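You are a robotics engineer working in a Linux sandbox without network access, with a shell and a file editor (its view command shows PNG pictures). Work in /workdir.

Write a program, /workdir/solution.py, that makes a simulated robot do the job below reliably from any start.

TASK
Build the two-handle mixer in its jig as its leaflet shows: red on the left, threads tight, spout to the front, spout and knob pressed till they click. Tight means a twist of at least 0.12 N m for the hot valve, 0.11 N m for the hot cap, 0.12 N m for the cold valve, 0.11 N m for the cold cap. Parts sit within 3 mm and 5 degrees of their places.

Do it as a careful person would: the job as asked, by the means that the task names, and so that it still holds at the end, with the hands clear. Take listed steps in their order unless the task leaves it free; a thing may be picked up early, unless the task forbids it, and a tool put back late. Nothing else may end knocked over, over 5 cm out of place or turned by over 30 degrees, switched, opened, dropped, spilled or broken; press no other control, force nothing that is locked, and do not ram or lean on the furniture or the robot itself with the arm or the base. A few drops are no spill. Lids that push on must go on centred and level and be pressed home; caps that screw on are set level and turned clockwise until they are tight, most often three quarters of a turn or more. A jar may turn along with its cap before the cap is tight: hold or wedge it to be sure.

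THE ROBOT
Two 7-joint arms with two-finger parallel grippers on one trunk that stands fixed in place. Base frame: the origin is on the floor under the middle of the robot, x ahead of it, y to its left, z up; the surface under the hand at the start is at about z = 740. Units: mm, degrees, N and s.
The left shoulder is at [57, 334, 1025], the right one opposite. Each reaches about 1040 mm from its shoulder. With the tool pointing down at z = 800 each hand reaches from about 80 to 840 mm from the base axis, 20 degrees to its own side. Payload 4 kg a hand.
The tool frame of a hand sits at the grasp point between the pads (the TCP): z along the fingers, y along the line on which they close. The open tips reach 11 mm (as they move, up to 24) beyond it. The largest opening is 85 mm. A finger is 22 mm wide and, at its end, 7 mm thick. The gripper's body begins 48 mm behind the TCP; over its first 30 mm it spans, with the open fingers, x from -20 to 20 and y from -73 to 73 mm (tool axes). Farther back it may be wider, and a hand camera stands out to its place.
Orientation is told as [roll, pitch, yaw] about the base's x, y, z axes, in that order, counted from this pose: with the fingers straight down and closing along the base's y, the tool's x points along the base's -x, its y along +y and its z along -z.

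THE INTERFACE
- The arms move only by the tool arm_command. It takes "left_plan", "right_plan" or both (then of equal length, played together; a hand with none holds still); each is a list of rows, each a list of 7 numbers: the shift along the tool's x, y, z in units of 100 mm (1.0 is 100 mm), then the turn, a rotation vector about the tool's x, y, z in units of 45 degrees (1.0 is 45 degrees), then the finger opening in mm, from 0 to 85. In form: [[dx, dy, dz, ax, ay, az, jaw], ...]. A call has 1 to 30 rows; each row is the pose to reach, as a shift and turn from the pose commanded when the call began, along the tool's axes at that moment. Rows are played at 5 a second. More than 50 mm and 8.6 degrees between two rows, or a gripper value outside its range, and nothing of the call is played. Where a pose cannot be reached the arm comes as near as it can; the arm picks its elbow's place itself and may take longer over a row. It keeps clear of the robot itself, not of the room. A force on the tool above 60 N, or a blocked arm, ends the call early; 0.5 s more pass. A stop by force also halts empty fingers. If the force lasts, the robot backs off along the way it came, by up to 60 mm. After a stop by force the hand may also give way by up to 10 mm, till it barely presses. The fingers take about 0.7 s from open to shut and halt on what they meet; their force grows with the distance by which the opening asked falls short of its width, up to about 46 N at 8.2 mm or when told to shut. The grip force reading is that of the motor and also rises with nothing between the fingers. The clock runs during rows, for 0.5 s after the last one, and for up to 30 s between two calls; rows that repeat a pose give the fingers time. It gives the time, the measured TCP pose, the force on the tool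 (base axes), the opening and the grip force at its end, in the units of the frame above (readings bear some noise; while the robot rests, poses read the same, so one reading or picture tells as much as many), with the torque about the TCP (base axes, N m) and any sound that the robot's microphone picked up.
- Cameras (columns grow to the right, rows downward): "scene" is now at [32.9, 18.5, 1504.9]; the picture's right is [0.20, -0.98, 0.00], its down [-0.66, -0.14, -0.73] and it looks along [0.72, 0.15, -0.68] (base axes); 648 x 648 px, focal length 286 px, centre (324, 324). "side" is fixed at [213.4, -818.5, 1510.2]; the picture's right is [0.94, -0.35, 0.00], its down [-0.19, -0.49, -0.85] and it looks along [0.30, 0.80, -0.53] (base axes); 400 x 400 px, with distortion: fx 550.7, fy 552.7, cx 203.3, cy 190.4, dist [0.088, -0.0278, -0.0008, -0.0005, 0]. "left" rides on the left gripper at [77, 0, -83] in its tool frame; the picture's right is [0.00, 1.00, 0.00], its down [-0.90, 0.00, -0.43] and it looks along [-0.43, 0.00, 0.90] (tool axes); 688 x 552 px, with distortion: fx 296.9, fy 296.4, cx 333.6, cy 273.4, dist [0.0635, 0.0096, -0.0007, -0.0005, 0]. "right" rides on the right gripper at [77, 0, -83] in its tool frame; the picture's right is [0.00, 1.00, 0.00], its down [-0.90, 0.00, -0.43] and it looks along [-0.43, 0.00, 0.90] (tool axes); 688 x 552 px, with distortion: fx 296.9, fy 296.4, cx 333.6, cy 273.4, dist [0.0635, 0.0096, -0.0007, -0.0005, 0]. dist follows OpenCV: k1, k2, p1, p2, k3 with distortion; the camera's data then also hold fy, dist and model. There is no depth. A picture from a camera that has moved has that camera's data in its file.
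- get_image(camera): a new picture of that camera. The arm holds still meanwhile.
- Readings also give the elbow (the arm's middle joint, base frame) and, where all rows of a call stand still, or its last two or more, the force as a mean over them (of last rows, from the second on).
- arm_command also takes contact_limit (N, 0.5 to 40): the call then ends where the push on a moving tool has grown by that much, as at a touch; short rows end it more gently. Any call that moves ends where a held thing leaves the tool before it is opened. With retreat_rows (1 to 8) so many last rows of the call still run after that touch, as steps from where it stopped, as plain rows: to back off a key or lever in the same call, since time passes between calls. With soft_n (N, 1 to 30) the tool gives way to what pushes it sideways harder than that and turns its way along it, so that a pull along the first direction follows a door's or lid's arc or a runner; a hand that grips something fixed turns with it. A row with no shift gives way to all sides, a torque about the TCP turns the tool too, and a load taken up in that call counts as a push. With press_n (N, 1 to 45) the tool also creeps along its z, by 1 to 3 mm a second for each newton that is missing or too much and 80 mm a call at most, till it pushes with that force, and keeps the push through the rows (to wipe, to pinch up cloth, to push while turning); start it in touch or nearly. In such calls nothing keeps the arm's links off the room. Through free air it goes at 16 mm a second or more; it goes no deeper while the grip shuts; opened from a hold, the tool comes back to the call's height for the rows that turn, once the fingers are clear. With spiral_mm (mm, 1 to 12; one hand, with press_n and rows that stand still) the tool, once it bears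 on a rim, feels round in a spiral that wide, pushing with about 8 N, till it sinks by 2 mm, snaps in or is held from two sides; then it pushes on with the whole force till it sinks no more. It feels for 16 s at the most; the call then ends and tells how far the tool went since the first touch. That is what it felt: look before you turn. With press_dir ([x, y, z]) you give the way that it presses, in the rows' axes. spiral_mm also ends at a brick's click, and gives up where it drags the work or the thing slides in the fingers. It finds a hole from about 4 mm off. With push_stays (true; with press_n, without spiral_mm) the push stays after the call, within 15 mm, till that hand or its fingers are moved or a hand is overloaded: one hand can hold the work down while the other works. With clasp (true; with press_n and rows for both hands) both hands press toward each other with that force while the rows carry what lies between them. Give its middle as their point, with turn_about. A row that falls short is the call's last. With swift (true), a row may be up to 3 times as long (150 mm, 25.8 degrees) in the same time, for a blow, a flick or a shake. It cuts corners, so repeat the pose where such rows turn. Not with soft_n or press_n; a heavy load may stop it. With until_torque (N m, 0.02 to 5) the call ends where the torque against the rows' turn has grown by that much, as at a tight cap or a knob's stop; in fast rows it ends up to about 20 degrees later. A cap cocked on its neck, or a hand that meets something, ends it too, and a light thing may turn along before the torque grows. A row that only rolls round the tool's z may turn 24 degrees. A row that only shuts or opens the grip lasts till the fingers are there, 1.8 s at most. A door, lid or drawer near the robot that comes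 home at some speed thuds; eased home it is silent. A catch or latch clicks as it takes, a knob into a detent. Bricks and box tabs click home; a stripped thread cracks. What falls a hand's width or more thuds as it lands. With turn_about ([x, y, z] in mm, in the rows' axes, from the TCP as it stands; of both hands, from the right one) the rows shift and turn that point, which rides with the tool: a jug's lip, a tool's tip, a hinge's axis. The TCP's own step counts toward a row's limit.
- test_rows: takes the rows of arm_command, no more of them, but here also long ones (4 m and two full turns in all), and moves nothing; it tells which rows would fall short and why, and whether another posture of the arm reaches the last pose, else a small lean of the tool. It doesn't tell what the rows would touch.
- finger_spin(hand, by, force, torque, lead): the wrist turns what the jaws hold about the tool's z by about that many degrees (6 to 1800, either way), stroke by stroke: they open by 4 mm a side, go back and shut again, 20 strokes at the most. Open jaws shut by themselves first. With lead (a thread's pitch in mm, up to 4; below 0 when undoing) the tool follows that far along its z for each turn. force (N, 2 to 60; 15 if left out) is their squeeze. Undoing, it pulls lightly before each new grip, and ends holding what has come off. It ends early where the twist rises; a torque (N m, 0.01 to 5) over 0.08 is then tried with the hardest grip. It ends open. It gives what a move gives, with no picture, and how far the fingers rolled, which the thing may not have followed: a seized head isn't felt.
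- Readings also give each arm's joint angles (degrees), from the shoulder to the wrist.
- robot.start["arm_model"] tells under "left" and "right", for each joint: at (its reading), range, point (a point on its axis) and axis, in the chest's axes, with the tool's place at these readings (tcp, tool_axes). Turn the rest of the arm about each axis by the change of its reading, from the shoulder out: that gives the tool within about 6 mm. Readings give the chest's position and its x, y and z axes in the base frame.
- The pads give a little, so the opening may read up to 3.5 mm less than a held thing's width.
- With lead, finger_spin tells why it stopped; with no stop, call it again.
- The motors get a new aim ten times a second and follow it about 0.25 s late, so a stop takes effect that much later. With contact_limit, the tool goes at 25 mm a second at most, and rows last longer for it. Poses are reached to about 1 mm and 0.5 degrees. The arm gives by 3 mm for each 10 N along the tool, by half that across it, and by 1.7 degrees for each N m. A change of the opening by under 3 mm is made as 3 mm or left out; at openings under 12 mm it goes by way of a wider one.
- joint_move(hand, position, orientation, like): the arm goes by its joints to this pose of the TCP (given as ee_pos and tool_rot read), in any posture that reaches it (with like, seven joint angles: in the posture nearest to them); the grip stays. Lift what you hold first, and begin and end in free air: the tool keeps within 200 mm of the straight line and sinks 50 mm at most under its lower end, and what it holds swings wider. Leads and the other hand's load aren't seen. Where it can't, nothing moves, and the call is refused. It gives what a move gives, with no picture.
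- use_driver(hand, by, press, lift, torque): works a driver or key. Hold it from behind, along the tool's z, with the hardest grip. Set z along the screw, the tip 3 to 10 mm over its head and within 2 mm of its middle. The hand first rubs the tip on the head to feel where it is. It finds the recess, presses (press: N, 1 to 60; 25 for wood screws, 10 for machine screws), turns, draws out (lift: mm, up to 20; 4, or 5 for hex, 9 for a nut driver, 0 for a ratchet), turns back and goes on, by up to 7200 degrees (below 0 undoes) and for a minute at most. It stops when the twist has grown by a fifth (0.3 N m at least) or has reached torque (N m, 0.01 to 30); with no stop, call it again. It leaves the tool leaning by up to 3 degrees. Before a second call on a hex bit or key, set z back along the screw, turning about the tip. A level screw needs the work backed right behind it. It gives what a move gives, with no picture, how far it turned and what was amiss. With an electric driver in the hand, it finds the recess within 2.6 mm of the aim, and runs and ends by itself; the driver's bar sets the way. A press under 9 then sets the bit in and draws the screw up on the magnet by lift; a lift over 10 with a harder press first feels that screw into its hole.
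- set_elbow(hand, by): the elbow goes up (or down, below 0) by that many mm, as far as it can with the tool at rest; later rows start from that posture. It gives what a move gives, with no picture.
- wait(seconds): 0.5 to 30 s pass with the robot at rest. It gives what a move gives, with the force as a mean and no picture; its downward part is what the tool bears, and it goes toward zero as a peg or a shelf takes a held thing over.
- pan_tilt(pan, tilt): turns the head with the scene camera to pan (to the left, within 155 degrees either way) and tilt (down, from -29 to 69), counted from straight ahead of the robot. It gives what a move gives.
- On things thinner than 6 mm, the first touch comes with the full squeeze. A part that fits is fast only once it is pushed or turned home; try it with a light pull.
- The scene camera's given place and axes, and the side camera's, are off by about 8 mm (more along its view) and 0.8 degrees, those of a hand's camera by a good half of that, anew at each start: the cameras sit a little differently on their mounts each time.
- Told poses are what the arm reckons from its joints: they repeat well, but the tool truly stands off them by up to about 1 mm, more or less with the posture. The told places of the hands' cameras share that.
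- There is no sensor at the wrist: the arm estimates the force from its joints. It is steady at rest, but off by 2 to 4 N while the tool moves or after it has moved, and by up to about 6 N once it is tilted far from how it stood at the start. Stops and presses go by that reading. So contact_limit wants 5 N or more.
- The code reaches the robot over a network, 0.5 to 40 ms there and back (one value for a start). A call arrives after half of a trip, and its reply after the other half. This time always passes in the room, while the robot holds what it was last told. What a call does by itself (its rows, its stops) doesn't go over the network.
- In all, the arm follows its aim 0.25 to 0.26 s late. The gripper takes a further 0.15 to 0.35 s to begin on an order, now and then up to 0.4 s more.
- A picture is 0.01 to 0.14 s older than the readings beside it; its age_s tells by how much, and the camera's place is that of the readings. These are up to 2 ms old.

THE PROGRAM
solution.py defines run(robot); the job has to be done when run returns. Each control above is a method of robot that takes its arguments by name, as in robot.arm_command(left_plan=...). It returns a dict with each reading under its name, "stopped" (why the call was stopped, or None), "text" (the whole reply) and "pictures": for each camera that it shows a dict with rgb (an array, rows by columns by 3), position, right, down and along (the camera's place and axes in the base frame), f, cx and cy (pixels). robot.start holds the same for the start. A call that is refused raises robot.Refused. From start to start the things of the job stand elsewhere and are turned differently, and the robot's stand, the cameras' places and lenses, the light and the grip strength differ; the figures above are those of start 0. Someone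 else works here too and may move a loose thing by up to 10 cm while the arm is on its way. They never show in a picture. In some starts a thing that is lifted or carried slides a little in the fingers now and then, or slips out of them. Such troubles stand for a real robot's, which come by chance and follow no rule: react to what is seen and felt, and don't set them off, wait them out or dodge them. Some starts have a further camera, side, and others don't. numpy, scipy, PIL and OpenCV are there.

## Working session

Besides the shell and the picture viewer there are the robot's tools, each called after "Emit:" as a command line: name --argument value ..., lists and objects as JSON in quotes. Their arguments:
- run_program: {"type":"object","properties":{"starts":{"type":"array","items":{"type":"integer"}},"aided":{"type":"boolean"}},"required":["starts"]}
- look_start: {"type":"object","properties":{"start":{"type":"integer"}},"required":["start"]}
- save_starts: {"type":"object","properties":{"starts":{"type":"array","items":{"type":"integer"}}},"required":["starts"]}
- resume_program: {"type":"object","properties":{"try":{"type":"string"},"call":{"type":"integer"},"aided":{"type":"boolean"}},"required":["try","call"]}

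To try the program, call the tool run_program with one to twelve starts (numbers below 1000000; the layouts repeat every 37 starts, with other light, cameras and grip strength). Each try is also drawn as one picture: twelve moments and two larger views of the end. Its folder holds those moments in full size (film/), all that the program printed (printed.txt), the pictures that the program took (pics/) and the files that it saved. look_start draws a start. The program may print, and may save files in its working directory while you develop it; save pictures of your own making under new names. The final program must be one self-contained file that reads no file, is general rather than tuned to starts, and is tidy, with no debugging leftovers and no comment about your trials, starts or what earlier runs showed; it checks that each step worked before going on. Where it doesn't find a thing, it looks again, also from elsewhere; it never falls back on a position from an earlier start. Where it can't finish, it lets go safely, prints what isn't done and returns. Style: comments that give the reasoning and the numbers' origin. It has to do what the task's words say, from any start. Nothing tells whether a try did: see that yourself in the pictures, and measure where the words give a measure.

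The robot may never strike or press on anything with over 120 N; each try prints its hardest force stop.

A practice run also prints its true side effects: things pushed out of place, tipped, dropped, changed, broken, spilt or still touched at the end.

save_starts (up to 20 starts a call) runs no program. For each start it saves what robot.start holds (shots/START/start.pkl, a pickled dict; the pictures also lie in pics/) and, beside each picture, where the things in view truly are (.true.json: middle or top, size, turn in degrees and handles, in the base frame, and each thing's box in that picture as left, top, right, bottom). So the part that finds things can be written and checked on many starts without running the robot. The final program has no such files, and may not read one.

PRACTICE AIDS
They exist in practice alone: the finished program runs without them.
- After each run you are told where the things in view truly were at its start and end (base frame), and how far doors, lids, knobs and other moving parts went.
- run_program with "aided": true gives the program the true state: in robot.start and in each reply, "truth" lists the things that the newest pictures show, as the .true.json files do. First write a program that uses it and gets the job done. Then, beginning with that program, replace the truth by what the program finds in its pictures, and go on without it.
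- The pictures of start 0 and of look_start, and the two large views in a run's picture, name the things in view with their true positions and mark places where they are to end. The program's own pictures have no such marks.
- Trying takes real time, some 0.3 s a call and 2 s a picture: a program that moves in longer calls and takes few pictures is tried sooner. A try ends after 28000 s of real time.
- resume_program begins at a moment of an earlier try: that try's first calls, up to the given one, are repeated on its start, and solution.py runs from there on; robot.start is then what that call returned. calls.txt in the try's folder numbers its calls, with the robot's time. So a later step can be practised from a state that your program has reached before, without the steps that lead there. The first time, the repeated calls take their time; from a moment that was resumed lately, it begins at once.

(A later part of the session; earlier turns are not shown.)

```bash
cd /workdir; grep '^#' runs/019_start0/log.txt | head -90 | cut -c1-170; grep -c . runs/019_start0/log.txt
```

```text
# calibrated left 0.65 [650.2 150.3 750. ]
# calibrated right 0.65 [649.5 150.2 750. ]
# missing []
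# plan hot valve True left 6.2 [537.7  20.5 761.3] 90 lean 50 40
#   before 0.56 [ 0.   0.1 -0.2]
#   in hand 0.48 [ 1.8 -0.  -6.7] [ 0. -2. -0.]
#   insert hot valve -1.5 [650.1 150.6]
# measure hot valve 3.9 0.59 tilt 0.0 yaw -9.4 [650.2 150.4]
# screw hot valve left 300 0
#   stroke 300 None twist -0.04 -0.17 22.1
#   stroke 600 None twist -0.05 -0.08 22.1
#   stroke 899 None twist 0.07 0.04 22.1
#   stroke 1090 stopped in row 25 (left hand): the torque grew by the amount asked; the commanded pose is now the measured one twist 0.02 -0.08 23.7
#   stroke 1380 None twist -0.03 -0.12 22.1
#   stroke 1391 stopped in row 3 (left hand): the torque grew by the amount asked; the commanded pose is now the measured one twist 0.05 -0.13 23.7
#   stroke 1394 stopped in row 2 (left hand): the torque grew by the amount asked; the commanded pose is now the measured one twist 0.01 -0.06 24.0
#   stroke 1681 None twist -0.11 -0.24 22.4
#   stroke 1687 stopped in row 3 (left hand): the torque grew by the amount asked; the commanded pose is now the measured one twist 0.07 -0.15 22.7
#   stroke 1690 stopped in row 2 (left hand): the torque grew by the amount asked; the commanded pose is now the measured one twist 0.14 0.06 23.7
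#   stroke 1693 stopped in row 2 (left hand): the torque grew by the amount asked; the commanded pose is now the measured one twist 0.03 0.01 24.0
#   stroke 1697 stopped in row 2 (left hand): the torque grew by the amount asked; the commanded pose is now the measured one twist -0.02 -0.15 24.3
#   stroke 1702 stopped in row 3 (left hand): the torque grew by the amount asked; the commanded pose is now the measured one twist -0.08 -0.17 24.8
#   stroke 1745 stopped in row 7 (left hand): the torque grew by the amount asked; the commanded pose is now the measured one twist 0.11 0.09 22.4
#   stroke 1808 stopped in row 10 (left hand): the torque grew by the amount asked; the commanded pose is now the measured one twist 0.09 -0.04 23.2
# measure hot valve 0.1 0.6 tilt 0.1 yaw -11.6 [650.5 150.5]
# hot valve: the hot valve isn't tight
# screw hot valve left 300 0
#   stroke 3 stopped in row 2 (left hand): the torque grew by the amount asked; the commanded pose is now the measured one twist 0.09 -0.06 22.7
#   stroke 8 stopped in row 2 (left hand): the torque grew by the amount asked; the commanded pose is now the measured one twist 0.1 0.2 23.7
#   stroke 11 stopped in row 2 (left hand): the torque grew by the amount asked; the commanded pose is now the measured one twist 0.01 -0.17 24.0
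#   stroke 13 stopped in row 2 (left hand): the torque grew by the amount asked; the commanded pose is now the measured one twist 0.0 -0.06 24.3
#   stroke 300 None twist 0.17 0.21 22.1
#   stroke 303 stopped in row 2 (left hand): the torque grew by the amount asked; the commanded pose is now the measured one twist 0.1 -0.01 22.4
#   stroke 310 stopped in row 3 (left hand): the torque grew by the amount asked; the commanded pose is now the measured one twist 0.05 -0.08 23.7
#   stroke 313 stopped in row 2 (left hand): the torque grew by the amount asked; the commanded pose is now the measured one twist 0.01 -0.07 24.3
#   stroke 318 stopped in row 3 (left hand): the torque grew by the amount asked; the commanded pose is now the measured one twist -0.08 -0.25 24.8
#   stroke 320 stopped in row 2 (left hand): the torque grew by the amount asked; the commanded pose is now the measured one twist -0.1 -0.2 24.8
#   stroke 327 stopped in row 3 (left hand): the torque grew by the amount asked; the commanded pose is now the measured one twist -0.19 -0.21 25.3
#   stroke 363 stopped in row 7 (left hand): the torque grew by the amount asked; the commanded pose is now the measured one twist 0.14 0.15 22.4
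#   stroke 366 stopped in row 2 (left hand): the torque grew by the amount asked; the commanded pose is now the measured one twist 0.08 0.05 23.2
#   stroke 660 None twist 0.07 0.05 22.1
#   stroke 664 stopped in row 2 (left hand): the torque grew by the amount asked; the commanded pose is now the measured one twist 0.18 0.02 22.7
#   stroke 666 stopped in row 2 (left hand): the torque grew by the amount asked; the commanded pose is now the measured one twist 0.13 0.1 23.2
#   stroke 668 stopped in row 2 (left hand): the torque grew by the amount asked; the commanded pose is now the measured one twist 0.05 -0.05 23.7
#   stroke 960 None twist 0.12 0.0 22.1
#   stroke 963 stopped in row 2 (left hand): the torque grew by the amount asked; the commanded pose is now the measured one twist 0.29 0.17 22.7
# measure hot valve 0.2 0.57 tilt 0.1 yaw -11.6 [650.3 150.3]
# plan cold valve True left 2.8 [585.4  10.6 784.7] 0 lean 0 0
#   before 0.68 [-0.1 -0.   0.3]
#   in hand 0.58 [ 1.4 -0.3 -2. ] [ 0.1 -1.6  0. ]
#   insert cold valve 1.1 [650.2 150.4]
# measure cold valve 4.9 0.61 tilt 0.0 yaw 40.4 [650.5 150.6]
# screw cold valve left 300 0
#   stroke 300 None twist -0.05 -0.13 22.1
#   stroke 599 None twist -0.03 0.0 22.1
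#   stroke 899 None twist 0.02 -0.04 22.1
#   stroke 1082 stopped in row 24 (left hand): the torque grew by the amount asked; the commanded pose is now the measured one twist 0.13 -0.08 22.4
#   stroke 1272 stopped in row 26 (left hand): the torque grew by the amount asked; the commanded pose is now the measured one twist 0.02 0.06 24.0
#   stroke 1275 stopped in row 2 (left hand): the torque grew by the amount asked; the commanded pose is now the measured one twist 0.02 0.05 24.3
#   stroke 1277 stopped in row 2 (left hand): the torque grew by the amount asked; the commanded pose is now the measured one twist -0.06 -0.14 24.8
#   stroke 1281 stopped in row 2 (left hand): the torque grew by the amount asked; the commanded pose is now the measured one twist -0.07 -0.11 25.3
#   stroke 1321 stopped in row 7 (left hand): the torque grew by the amount asked; the commanded pose is now the measured one twist 0.17 0.09 22.4
#   stroke 1325 stopped in row 2 (left hand): the torque grew by the amount asked; the commanded pose is now the measured one twist 0.09 -0.09 22.7
#   stroke 1329 stopped in row 2 (left hand): the torque grew by the amount asked; the commanded pose is now the measured one twist 0.02 -0.15 23.7
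#   stroke 1332 stopped in row 2 (left hand): the torque grew by the amount asked; the commanded pose is now the measured one twist 0.03 -0.17 24.0
#   stroke 1390 stopped in row 9 (left hand): the torque grew by the amount asked; the commanded pose is now the measured one twist 0.16 -0.08 24.0
#   stroke 1446 stopped in row 9 (left hand): the torque grew by the amount asked; the commanded pose is now the measured one twist 0.19 0.06 23.2
#   stroke 1450 stopped in row 2 (left hand): the torque grew by the amount asked; the commanded pose is now the measured one twist 0.09 -0.07 23.7
#   stroke 1452 stopped in row 2 (left hand): the torque grew by the amount asked; the commanded pose is now the measured one twist -0.09 -0.25 24.0
#   stroke 1455 stopped in row 2 (left hand): the torque grew by the amount asked; the commanded pose is now the measured one twist 0.04 -0.15 24.3
#   stroke 1457 stopped in row 2 (left hand): the torque grew by the amount asked; the commanded pose is now the measured one twist 0.05 0.05 24.8
#   stroke 1503 stopped in row 8 (left hand): the torque grew by the amount asked; the commanded pose is now the measured one twist 0.16 0.09 22.7
#   stroke 1742 stopped in row 3 (left hand): the torque grew by the amount asked; the commanded pose is now the measured one twist 0.09 -0.12 22.4
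#   stroke 1878 stopped in row 18 (left hand): the torque grew by the amount asked; the commanded pose is now the measured one twist -0.08 -0.1 24.8
# measure cold valve -1.7 0.68 tilt 0.0 yaw 40.7 [650.3 150.5]
# cold valve: the cold valve isn't tight
# screw cold valve left 300 0
#   stroke 6 stopped in row 3 (left hand): the torque grew by the amount asked; the commanded pose is now the measured one twist 0.09 -0.06 22.7
#   stroke 9 stopped in row 2 (left hand): the torque grew by the amount asked; the commanded pose is now the measured one twist 0.05 -0.05 23.7
#   stroke 12 stopped in row 2 (left hand): the torque grew by the amount asked; the commanded pose is now the measured one twist 0.03 -0.06 24.0
#   stroke 13 stopped in row 2 (left hand): the torque grew by the amount asked; the commanded pose is now the measured one twist 0.04 -0.15 24.0
#   stroke 16 stopped in row 2 (left hand): the torque grew by the amount asked; the commanded pose is now the measured one twist 0.07 -0.06 24.3
#   stroke 300 None twist 0.02 -0.21 22.1
#   stroke 304 stopped in row 2 (left hand): the torque grew by the amount asked; the commanded pose is now the measured one twist 0.12 -0.07 22.4
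#   stroke 366 stopped in row 10 (left hand): the torque grew by the amount asked; the commanded pose is now the measured one twist 0.13 0.06 22.7
#   stroke 371 stopped in row 3 (left hand): the torque grew by the amount asked; the commanded pose is now the measured one twist 0.04 -0.15 24.0
#   stroke 379 stopped in row 3 (left hand): the torque grew by the amount asked; the commanded pose is now the measured one twist -0.07 -0.19 24.8
#   stroke 436 stopped in row 8 (left hand): the torque grew by the amount asked; the commanded pose is now the measured one twist -0.02 -0.08 24.3
#   stroke 721 None twist 0.07 -0.11 22.1
#   stroke 723 stopped in row 2 (left hand): the torque grew by the amount asked; the commanded pose is now the measured one twist 0.18 0.1 22.4
11082
```

```bash
cd /workdir; ls; wc -l src/*.py zdev.py; cat mk.sh; cat zdev.py
```

```text
crop.py
dev.py
ex1.py
ex2.py
lib0.py
meas.py
mk.sh
pics
runs
shots
solution.py
src
start0
t1.py
t10.py
t11.py
t12.py
t13.py
t14.py
t15.py
t16.py
t17.py
t18.py
t2.py
t2g.py
t3.py
t4.py
t5.py
t6.py
t7.py
t8.py
t9.py
tools_truth.py
v
zdev.py
  325 src/a_base.py
  323 src/b_vision.py
  176 src/c_arm.py
  198 src/d_scene.py
  163 src/e_search.py
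  182 src/f_plan.py
  115 src/g_steps.py
  432 src/h_job.py
   46 zdev.py
 1960 total
#!/bin/bash
cat src/[a-h]_*.py zdev.py > solution.py
if [ -n "$1" ]; then echo "_RESUME=('/workdir/runs/$1/tape.pkl',$2)" >> solution.py; fi
python -c "import ast;ast.parse(open('solution.py').read())"


# ---- development harness (not part of the final file) ----
import pickle as _pk, time as _tm, traceback as _tb, os as _os, glob as _gl
np.set_printoptions(precision=1, suppress=True, linewidth=200, legacy='1.25')
_run, _print = run, print
class _Proxy:
    def __init__(s, robot, tape=None):
        s._r=robot; s.Refused=robot.Refused; s.log=open('log.txt','w'); s.tape=[]; s.old=tape or []
        s.start=s.old[0][2] if s.old else robot.start
        s.tape.append(('start',{},s.start)); s.t0=_tm.process_time()
    def __getattr__(s, name):
        def call(**kw):
            n=len(s.tape)
            if n<len(s.old):
                if s.old[n][0]!=name: raise RuntimeError(f'tape differs at {n}: {name} / {s.old[n][0]}')
                r=s.old[n][2]
            else: r=getattr(s._r,name)(**kw)
            s.tape.append((name,kw,r))
            h=kw.get('hand') or kw.get('camera') or ('left' if 'left_plan' in kw else 'right')
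            if h in ('left','right') and h+'_ee_pos' in r:
                notes=[l[:150] for l in r['text'].split('\n') if not l.startswith(('left_','right_','time_s','chest','head pan')) and 'joints allow' not in l]
                rows=kw.get(h+'_plan',[]); o={k:v for k,v in kw.items() if not k.endswith('_plan') and k not in('hand','camera')}
                s.log.write(f"{n} t{r['time_s']} {h[0].upper()} {name[:5]}{len(rows) or ''} {o or ''} {r[h+'_ee_pos']} {r[h+'_tool_rot']} F{r[h+'_ft_force']} T{r[h+'_torque'][2]} g{r[h+'_finger_gap']} q{[round(q) for q in r[h+'_joint angles']]} e{[round(q) for q in r[h+'_elbow']]} {notes or ''}\n".replace(', ',','))
            else: s.log.write(f'{n} {name} {r["text"][:300]!r}\n')
            s.log.flush(); return r
        return call
def _pack(tape):
    def pic(p): return dict(p,rgb=cv2.imencode('.png',np.ascontiguousarray(p['rgb']),[cv2.IMWRITE_PNG_COMPRESSION,1])[1])
    return [(n,k,dict(r,pictures={c:pic(p) for c,p in (r.get('pictures') or {}).items()})) for n,k,r in tape]
def _unpack(fn,upto=None):
    T=_pk.load(open(fn,'rb'))[:upto]
    for n,k,r in T:
        for p in r['pictures'].values(): p['rgb']=cv2.imdecode(p['rgb'],1)
    return T
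_RESUME=None
def run(robot):
    global print
    P=_Proxy(robot,_unpack(_RESUME[0],_RESUME[1]+1) if _RESUME else None)
    def print(*a,**k):
        P.log.write('# '+' '.join(map(str,a))+'\n'); P.log.flush(); lines.append(' '.join(map(str,a)))
    lines=[]
    try: _run(P)
    except Exception: print(_tb.format_exc())
    _pk.dump(_pack(P.tape),open('tape.pkl','wb'))
    _print(lines[-1][-600:] if lines else '', f'| cpu {_tm.process_time()-P.t0:.0f}s')
```

```bash
cd /workdir; cat src/h_job.py
```

```text
# ------------------------------------------------------------------------------------------
# The job.
# ------------------------------------------------------------------------------------------
ATTEMPTS = 8
# Where the hands look for parts, in the work frame: the first five cover the board.
LOOKOUTS = [(-90, 250), (90, 250), (-110, 0), (-90, -250), (90, -250),
            (110, 0), (-260, 150), (-260, -150), (-100, 450), (-100, -450), (100, 450), (100, -450)]
SPOUT_TOP_GRIP = Grip(18, 18, 101, 125, slant=30, play=16)  # the pads reach into the bend


class Job:
    def __init__(self, robot):
        self.readings = dict(robot.start)
        self.arms = [Arm(robot, self.readings, name) for name in ("left", "right")]
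        self.scene = None
        self.busy = None      # the arm that isn't parked
        self.load = None      # what it holds, in the tool's frame
        self.last_seen = {}   # where each kind of part went missing
        self.clicked = set()

    # Getting about.
    def go(self, arm, tool):
        if self.busy is not arm:
            self.park()
        self.busy = arm
        travel(arm, self.scene, tool, self.load)

    @staticmethod
    def parking(arm):
        return tool_pose((340, 430 * arm.side, 990), 0)

    def park(self):
        if self.busy:
            travel(self.busy, self.scene, self.parking(self.busy), self.load)
        self.busy = None

    def look_at(self, point, distance, count, arms=None, subject=None):
        views = []
        stops = viewpoints(arms or self.arms, self.scene, point, distance, count, subject)
        for arm, tool in sorted(stops, key=lambda stop: stop[0].roll(stop[1])):
            if self.busy is not arm:
                self.park()
            arm.jaw = OPEN
            self.go(arm, tool)
            views.append(arm.look())
        return views

    def look_closely(self, thing, arms=None):
        return self.look_at(thing.centre, 45 + thing.shape.radius, 2, arms, thing)

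    # Finding things.
    def survey(self):
        """Find the board with the head, then calibrate each hand's camera on it and look for
        the parts. Till the spout is found, it is taken to point every way from its stand."""
        for arm in self.arms:
            arm.move(self.parking(arm))
        for pan, nod in ((0, 42), (20, 36), (-20, 36), (0, 55)):
            self.arms[0].call("pan_tilt", pan=pan, tilt=nod)
            work = find_board(View(self.arms[0].call("get_image", camera="scene")["pictures"]["scene"]))
            if work is None:
                continue
            self.scene = scene = Scene(work)
            scene.loose = [Thing("spout", work @ shifted(*SPOUT_STAND) @ turned(Z, turn))
                           for turn in range(0, 360, 45)]
            views = []
            for arm in self.arms:
                own = self.look_at(apply(scene.work, PORT_TOP * Z), 130, 5, [arm])
                for x, y in LOOKOUTS[:5]:
                    if (y + 1) * arm.side > 0:
                        own += self.look_at(apply(scene.work, (x, y, 0)), 200, 2, [arm])
                fit = calibrate(arm, scene, own)
                print("calibrated", arm.name, round(fit, 2), scene.work[:3, 3])  # DEV
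                if fit < 0.45:  # a true fit gives 0.55 or more
                    break
                views += own
            else:
                keep_out, scene.loose = scene.loose, []
                search(self.missing(), scene, views)
                if "spout" in self.missing():
                    self.keep_out = keep_out
                print("missing", self.missing())  # DEV
                return
            self.park()
        raise Trouble("the board wasn't found")

    def missing(self):
        kinds = [step.kind for step in STEPS if step.name not in self.scene.mounted]
        for thing in self.scene.loose:
            kinds.remove(thing.kind)
        return kinds

    def lose(self, part, point):
        self.scene.loose = [thing for thing in self.scene.loose if thing.tag is not part.tag]
        self.last_seen[part.kind] = point

    def find(self, step):
        """The part for the step. One that isn't known is sought where it was last, then all over."""
        scene, views = self.scene, []
        last = self.last_seen.get(step.kind, scene.work[:3, 3]) * [1, 1, 0] + scene.work[2, 3] * Z
        places = sorted(apply(scene.work, np.c_[LOOKOUTS, np.zeros(len(LOOKOUTS))]),
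                        key=lambda place: np.linalg.norm(place - last))
        for place, count in [(last, 3)] + [(place, 2) for place in places]:
            if step.kind not in self.missing():
                break
            views += self.look_at(place, 190, count)
            for thing in list(scene.loose):
                near = views_of(thing.sample, views, scene.things(thing), 3)
                if len(near) > 1 and likeness(refine(thing, near), near, scene.things()) < LIKELY / 2:
                    self.lose(thing, thing.centre)
            self.seek_on_seat(step, views)
            if step.name in scene.mounted:
                return None
            search(self.missing(), scene, views)
        parts = [thing for thing in scene.loose if thing.kind == step.kind]
        if not parts:
            raise Trouble(f"the {step.name} wasn't found")
        return max(parts, key=lambda part: np.sign(step.y) * part.centre[1])

    def on_seat(self, step, views, heights):
        """The step's part fitted on its seat's axis from these heights above home, how far above
        home it is, and its likeness."""
        scene = self.scene
        others = scene.things()
        part = scene.placed(scene.mounted[step.name])[0] if step.name in scene.mounted else Thing(step.kind, None)
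        poses = [scene.work @ shifted(step.x, step.y, step.home + height) @ spin
                 for height in heights for spin in spins(step.kind, PERIOD.get(step.kind, 0))]
        poses.sort(key=lambda pose: -agreement(part.at(pose), views, others))
        loose = 0.5 if step.kind in ("rod", "knob", "spout") else 0.1
        part = best_fit(part, poses[:4], views, others, spread=(loose, loose, 2, 2 * loose, 2 * loose, 5))
        return part, part.pose[2, 3] - scene.work[2, 3] - step.home, likeness(part, views, others)

    def seek_on_seat(self, step, views):
        """A part that was let go over its seat may have got there, or be stuck on the way."""
        seat = Thing(step.kind, self.scene.work @ shifted(step.x, step.y, step.home))
        views = views_of(seat.sample[seat.sample[:, 2] > seat.centre[2]], views, [], 3)
        if len(views) > 1:
            part, height, score = self.on_seat(step, views, np.arange(0, step.entry - step.home + 3, 3))
            if score > 1.2 * LIKELY and height < step.proud + 2:
                self.mount(step, part)
            elif score > 1.2 * LIKELY:
                self.scene.loose.append(part)

    def mount(self, step, part):
        pose = inv(self.scene.work) @ part.pose
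        if step.kind not in ("rod", "knob", "spout"):  # only these three have play enough to lean
            pose = shifted(step.x, step.y, pose[2, 3]) @ turned(Z, heading(pose[:3, 0]))
        self.scene.mounted[step.name] = part.at(pose)

    def measure(self, step, views):
        """Refit a mounted part. Returns how far above home it is."""
        track(self.scene, views)
        part, height, score = self.on_seat(step, views, {0, step.proud})
        print("measure", step.name, round(height, 1), round(score, 2), "tilt", round(tilt(part.pose), 1), "yaw", round(heading(part.pose[:3, 0]), 1), self.scene.work[:2, 3])  # DEV
        if score < 0.7 * LIKELY or height > step.proud + 2.5:
            del self.scene.mounted[step.name]
            self.lose(part, part.centre)
            raise Trouble(f"the {step.name} isn't on its seat")
        self.mount(step, part)
        return height

    # Carrying.
    def bring(self, step, part):
        """Take the part to its seat, or to where it can be taken better."""
        scene = self.scene
        arm = plan_step(self.arms, scene, part, step, self.arms)[0].arm
        views = self.look_closely(part, [arm])
        self.last_seen[part.kind] = part.centre
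        part = relocate(part, scene, views)
        if not part:
            raise Trouble(f"the {step.name} isn't where it was")
        plan, direct = plan_step(self.arms, scene, part, step, [arm])
        print("plan", step.name, direct, arm.name, round(plan.cost, 1), part.centre, round(tilt(part.pose)), "lean", round(angle((plan.take @ plan.grasp)[:3, 2], -Z)), round(angle((plan.put @ plan.grasp)[:3, 2], -Z)))  # DEV
        goal = self.pick(part, plan, views)
        if direct:
            self.insert(step, plan, goal)
        else:
            self.set_down(arm, plan.put @ plan.grasp, plan.grip.wide + plan.grip.play)

    def reach_in(self, arm, tool):
        """The last of the way to a grasp. A touch just short of it is the table under the tips."""
        arm.settle(backed_off(tool, 20))
        short = arm.feel(tool)
        if short > 3.5:
            raise Trouble("something is in the fingers' way")
        arm.settle(tool) if short < 1.2 else arm.move(backed_off(arm.pose, 1))

    def pick(self, part, plan, views):
        """Take the part and lift it. Returns the pose that the plan is to give it."""
        scene, arm, grip = self.scene, plan.arm, plan.grip
        arm.jaw = grip.wide + grip.play
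        self.go(arm, backed_off(plan.take @ plan.grasp, APPROACH))
        view, others = arm.look(), scene.things(part)
        seen = refine(part, views + [view], others, (2, 2, 2, 2, 2, 2), (3, 2, 1.5))
        fit = agreement(refine(seen, [view], others, (0.3,) * 6, (3, 2)), [view], others)
        print("  before", round(fit, 2), seen.centre - part.centre)  # DEV
        self.lose(part, part.centre)
        if fit < 0.2:
            raise Trouble(f"the {part.kind} has been moved")
        tool = seen.pose @ inv(part.pose) @ plan.take @ plan.grasp
        self.reach_in(arm, tool)
        x, _, z = (inv(arm.pose) @ tool)[:3, 3]
        arm.grip(0)
        if not grip.narrow - 3.5 < arm.gap < grip.wide + 2:
            raise Trouble(f"the {part.kind} isn't between the fingers")
        held = inv(plan.take @ plan.grasp) @ part.pose
        if grip is VALVE_GRIP:  # the pads turn the hexagon to their liking
            held = inv(plan.grasp) @ turned(Z, 30 if arm.gap < 24 else 0)
        self.load = part.at(shifted(x, 0, z) @ held)
        arm.move(raised(arm.pose, LIFT), 12)
        return plan.put @ plan.grasp @ held

    def sight_load(self, arm, view):
        """Refit the held part. Between the pads it can only slide down and swing."""
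        part, others = self.load.at(arm.pose @ self.load.pose), self.scene.things()
        closing = arm.pose[:3, 1]
        axes = turned(Z, heading(closing) - 90)
        poses = [turned_about(arm.pose[:3, 3], closing, swung) @ raised(part.pose, -slid)
                 for slid in (0, 3, 6) for swung in (0, -3, 3)]
        poses.sort(key=lambda pose: -agreement(part.at(pose), [view], others))
        spread = (0.1, 0.1, 1, 0.1, 1, 0.5 if part.kind == "spout" else 0.01)
        part = best_fit(part, [part.pose] + poses[:2], [view], others, spread=spread, axes=axes)
        fit = agreement(part, [view], others)
        print("  in hand", round(fit, 2), apply(inv(axes), part.pose[:3, 3] - (arm.pose @ self.load.pose)[:3, 3]), rotation_vector(inv(axes) @ part.pose @ inv(arm.pose @ self.load.pose) @ axes))  # DEV
        if fit > 0.2:
            self.load = part.at(inv(arm.pose) @ part.pose)
        return part

    def insert(self, step, plan, goal):
        """Lower the held part onto its seat, look that it is there, and let go."""
        scene, arm = self.scene, plan.arm
        goal = inv(scene.work) @ goal
        depth = step.entry - goal[2, 3]
        for attempt in range(3):
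            self.go(arm, raised(scene.work @ goal, depth + HOVER) @ inv(self.load.pose))
            view = arm.look()
            track(scene, [view], [self.sight_load(arm, view)])
            seat = mouth = scene.work @ goal
            if step.kind == "knob":  # the rod leans in its guide
                tip = apply(scene.work @ scene.mounted["rod"].pose, SHAPES["rod"].high[2] * Z)
                seat = mouth = shifted(*(tip - seat[:3, 3])[:2]) @ seat
            tool = seat @ inv(self.load.pose)
            arm.settle(raised(tool, depth + 4))
            at_rest = arm.reading("ft_force")[2]
            short = arm.feel(raised(tool, -1.5)) - 1.5
            print("  insert", step.name, round(short, 1), scene.work[:2, 3])  # DEV
            if short > 3:
                arm.press(12, spiral_mm=4)
                arm.ease(at_rest)
                short = arm.feel(raised(arm.pose, tool[2, 3] - arm.pose[2, 3] - 1.5)) - 1.5
                print("  spiral", round(short, 1), arm.pose[:3, 3] - tool[:3, 3])  # DEV
            arm.ease(at_rest)
            if short <= 3:
                break
            arm.move(raised(arm.pose, depth + HOVER - short), 12)
        else:
            raise Trouble(f"the {step.name} won't go in")
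        part = self.load.at(scene.work @ shifted(step.x, step.y, step.home + step.proud)
                            @ turned(Z, heading(goal[:3, 0])))
        self.load = None
        self.mount(step, part)
        self.let_go(arm, plan.grip.wide + plan.grip.play)
        self.measure(step, self.look_closely(part, [arm]) if step.kind in ("rod", "spout") else [arm.look()])

    def let_go(self, arm, opening):
        arm.grip(opening)
        arm.move(backed_off(arm.pose, APPROACH), 15)

    def set_down(self, arm, tool, opening):
        """Lower the held part at this pose till it touches the board, and let go."""
        lowest = apply(tool, self.load.cloud)[:, 2].min() - self.scene.work[2, 3]
        tool = raised(tool, -min(lowest, floor_clearance(self.scene, tool, hand_boxes(opening)) - 1))
        self.go(arm, raised(tool, LIFT))
        at_rest = arm.reading("ft_force")[2]
        arm.feel(tool)
        arm.ease(at_rest)
        part, self.load = self.load, None
        self.last_seen[part.kind] = apply(arm.pose, part.centre)
        self.let_go(arm, opening)

    def recover(self):
        """Leave the hand empty and in free air."""
        arm = self.busy
        if self.load and arm.gap > 2.5:
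            arm.play(arm.way(arm.pose, arm.drawn_in(raised(arm.pose, 20)), 10))
            spot = free_spots(self.scene, self.load)[0]
            upright = tool_pose(spot, heading(spot - arm.shoulder), (0, -10, 0))
            self.set_down(arm, upright, arm.gap + 12)
        elif arm:
            if self.load:
                self.last_seen[self.load.kind], self.load = arm.pose[:3, 3], None
            arm.grip(max(arm.jaw, arm.gap + 8))
            arm.play(arm.way(arm.pose, arm.drawn_in(backed_off(arm.pose, APPROACH)), 10))

    # Making parts fast.
    def screw(self, step):
        """Turn the part clockwise, stroke by stroke, till the thread's end stops it."""
        scene, grip = self.scene, GRIPS[step.kind][0]
        part = scene.mounted[step.name]
        hexagon = grip is VALVE_GRIP
        home = shifted(step.x, step.y, step.home) @ turned(Z, heading(part.pose[:3, 0]))
        arm, grasp, stroke = plan_turning(
            self.arms, scene, part.at(scene.work @ home), grip,
            range(30, 360, 60) if hexagon else range(0, 360, 20), 60 if hexagon else 10, 300)
        print("screw", step.name, arm.name, stroke, round(angle(grasp[:3, 2], -Z)))  # DEV
        height = min(max(part.pose[2, 3] - step.home + 0.5, 0), step.proud)
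        opening = grip.wide + grip.play

        def tool(turn, sunk):
            return raised(scene.work @ home, max(height - sunk * step.pitch / 360, 0)) @ turned(Z, -turn) @ grasp

        arm.jaw = opening
        self.go(arm, backed_off(tool(0, 0), APPROACH))
        track(scene, [arm.look()])
        self.reach_in(arm, tool(0, 0))
        total = start = 0
        while total < 360 * (step.proud / step.pitch + 2):
            arm.grip(grip.narrow - 4 if hexagon else 0)
            if not grip.narrow - 3.5 < arm.gap < grip.wide + 2:
                raise Trouble(f"the {step.name} isn't between the fingers")
            turns = np.linspace(start, stroke, int((stroke - start) / ROW_TURN) + 2)[1:]
            stopped = arm.play([tool(turn, total + turn - start) for turn in turns], until_torque=0.35)
            made = wrap(-heading((inv(scene.work @ home) @ arm.pose @ inv(grasp))[:3, 0]) - stroke / 2) + stroke / 2
            total += made - start
            loaded, gap = arm.reading("torque")[2], arm.gap
            arm.grip(opening)
            twist = loaded - arm.reading("torque")[2]
            print("  stroke", round(total), stopped, "twist", round(twist, 2), loaded, gap)  # DEV
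            if twist > 0.2:
                break
            start = (made % 60 if hexagon else 0) * bool(stopped)
            arm.follow([tool(turn, total) for turn in np.linspace(made, start, int(abs(made - start) / ROW_TURN) + 2)[1:]])
            arm.settle(tool(start, total))
        arm.move(backed_off(arm.pose, APPROACH), 15)
        if self.measure(step, [arm.look()]) > 1.5 or twist <= 0.2:
            raise Trouble(f"the {step.name} isn't tight")

    def click(self, step, arm):
        """Press harder and harder till the click is heard."""
        at_rest = arm.reading("ft_force")[2]
        for force in (15, 25, 33, 40, 45):
            if step.name not in self.clicked:
                arm.heard = ""
                arm.press(force)
                print("  press", force, arm.reading("ft_force"), arm.pose[:3, 3], arm.heard)  # DEV
                if "snap" in arm.heard or "click" in arm.heard:
                    self.clicked.add(step.name)
        arm.ease(at_rest)

    def press_knob(self, step):
        """With the shut fingertips, which can't slip along it."""
        scene = self.scene
        knob, = scene.placed(scene.mounted[step.name])
        top, points, boxes = apply(knob.pose, knob.shape.high[2] * Z), scene.obstacles(knob), hand_boxes(0)
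        options = [(arm, backed_off(tool_pose(top, side, lean * np.cross(Z, unit((arm.shoulder - top) * [1, 1, 0]))),
                                    tip_reach(0)))
                   for arm in self.arms for side in range(-90, 91, 30) for lean in (0, 5, 10, 15, 20)]
        arm, tool = min(options, key=lambda option: strain(*option, LIFT) + angle(option[1][:3, 2], -Z) / 10
                        + 4 / max(hand_clearance(option[1], boxes, points), 0.1))
        arm.jaw = 0
        self.go(arm, raised(tool, 25))
        arm.settle(raised(tool, 8))
        arm.feel(raised(tool, -3))
        self.click(step, arm)
        arm.move(raised(arm.pose, LIFT), 15)

    def press_spout(self, step):
        """Held from above at the start of its bend, the spout follows the hand's turn and is
        pressed along its axis. It is turned to the front first: once home it is stiff."""
        scene, grip = self.scene, SPOUT_TOP_GRIP
        spout, = scene.placed(scene.mounted[step.name])
        points = scene.obstacles(spout)
        off = wrap(heading(spout.pose[:3, 0]) - heading(-scene.work[:3, 0]))
        front = scene.work @ shifted(step.x, step.y, step.home + step.proud) @ turned(Z, 180)
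        options = []
        for arm, slant, flip in itertools.product(self.arms, (0, 5, -5, 10, -10, 15, -15, 20, -20), (0, 180)):
            for cost, grasp in grasps(grip, slant):
                grasp = turned(Z, flip) @ grasp
                if spares(spout.at(np.eye(4)), grasp, grip):
                    options.append((cost + abs(slant) / 10 + sum(
                        strain(arm, tool, 1) + crowding(scene, points, tool, grip, 1)
                        for tool in (front @ grasp, front @ turned(Z, off) @ grasp)), arm, grasp))
                    break
        cost, arm, grasp = min(options, key=lambda option: option[0])
        print("spout", arm.name, round(cost, 1), round(off), round(angle(grasp[:3, 2], -Z)))  # DEV
        if cost == np.inf:
            raise Trouble("the hands can't get at the spout")
        arm.jaw = grip.wide + grip.play
        tool = front @ turned(Z, off) @ grasp
        self.go(arm, backed_off(tool, 2 * APPROACH) if arm.effort(backed_off(tool, 2 * APPROACH)) < 1.5 else backed_off(tool, APPROACH))
        self.reach_in(arm, tool)
        arm.grip(0)
        if not grip.narrow - 3.5 < arm.gap < grip.wide + 2:
            raise Trouble("the spout isn't between the fingers")
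        arm.follow([front @ turned(Z, turn) @ grasp for turn in np.linspace(off, 0, int(abs(off) / 5) + 2)[1:]])
        self.click(step, arm)
        self.let_go(arm, grip.wide + grip.play)

    def install(self, step):
        for _ in range(ATTEMPTS):
            try:
                part = step.name not in self.scene.mounted and self.find(step)
                if part:
                    self.bring(step, part)
                if step.name not in self.scene.mounted:
                    continue
                if step.pitch:
                    self.screw(step)
                if step.clicks:
                    (self.press_knob if step.kind == "knob" else self.press_spout)(step)
                    if step.name not in self.clicked:
                        raise Trouble(f"the {step.name} didn't click")
                return
            except Trouble as trouble:
                print(f"{step.name}: {trouble}")
                self.recover()
        raise Trouble(f"gave up on the {step.name}")


def run(robot):
    job, done = Job(robot), 0
    try:
        job.survey()
        for step in STEPS:
            job.install(step)
            done += 1
        job.park()
    except Trouble as trouble:
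        print(f"Stopped: {trouble}. Not done: {', '.join(step.name for step in STEPS[done:])}")
        return
    print("The mixer is built.")
```

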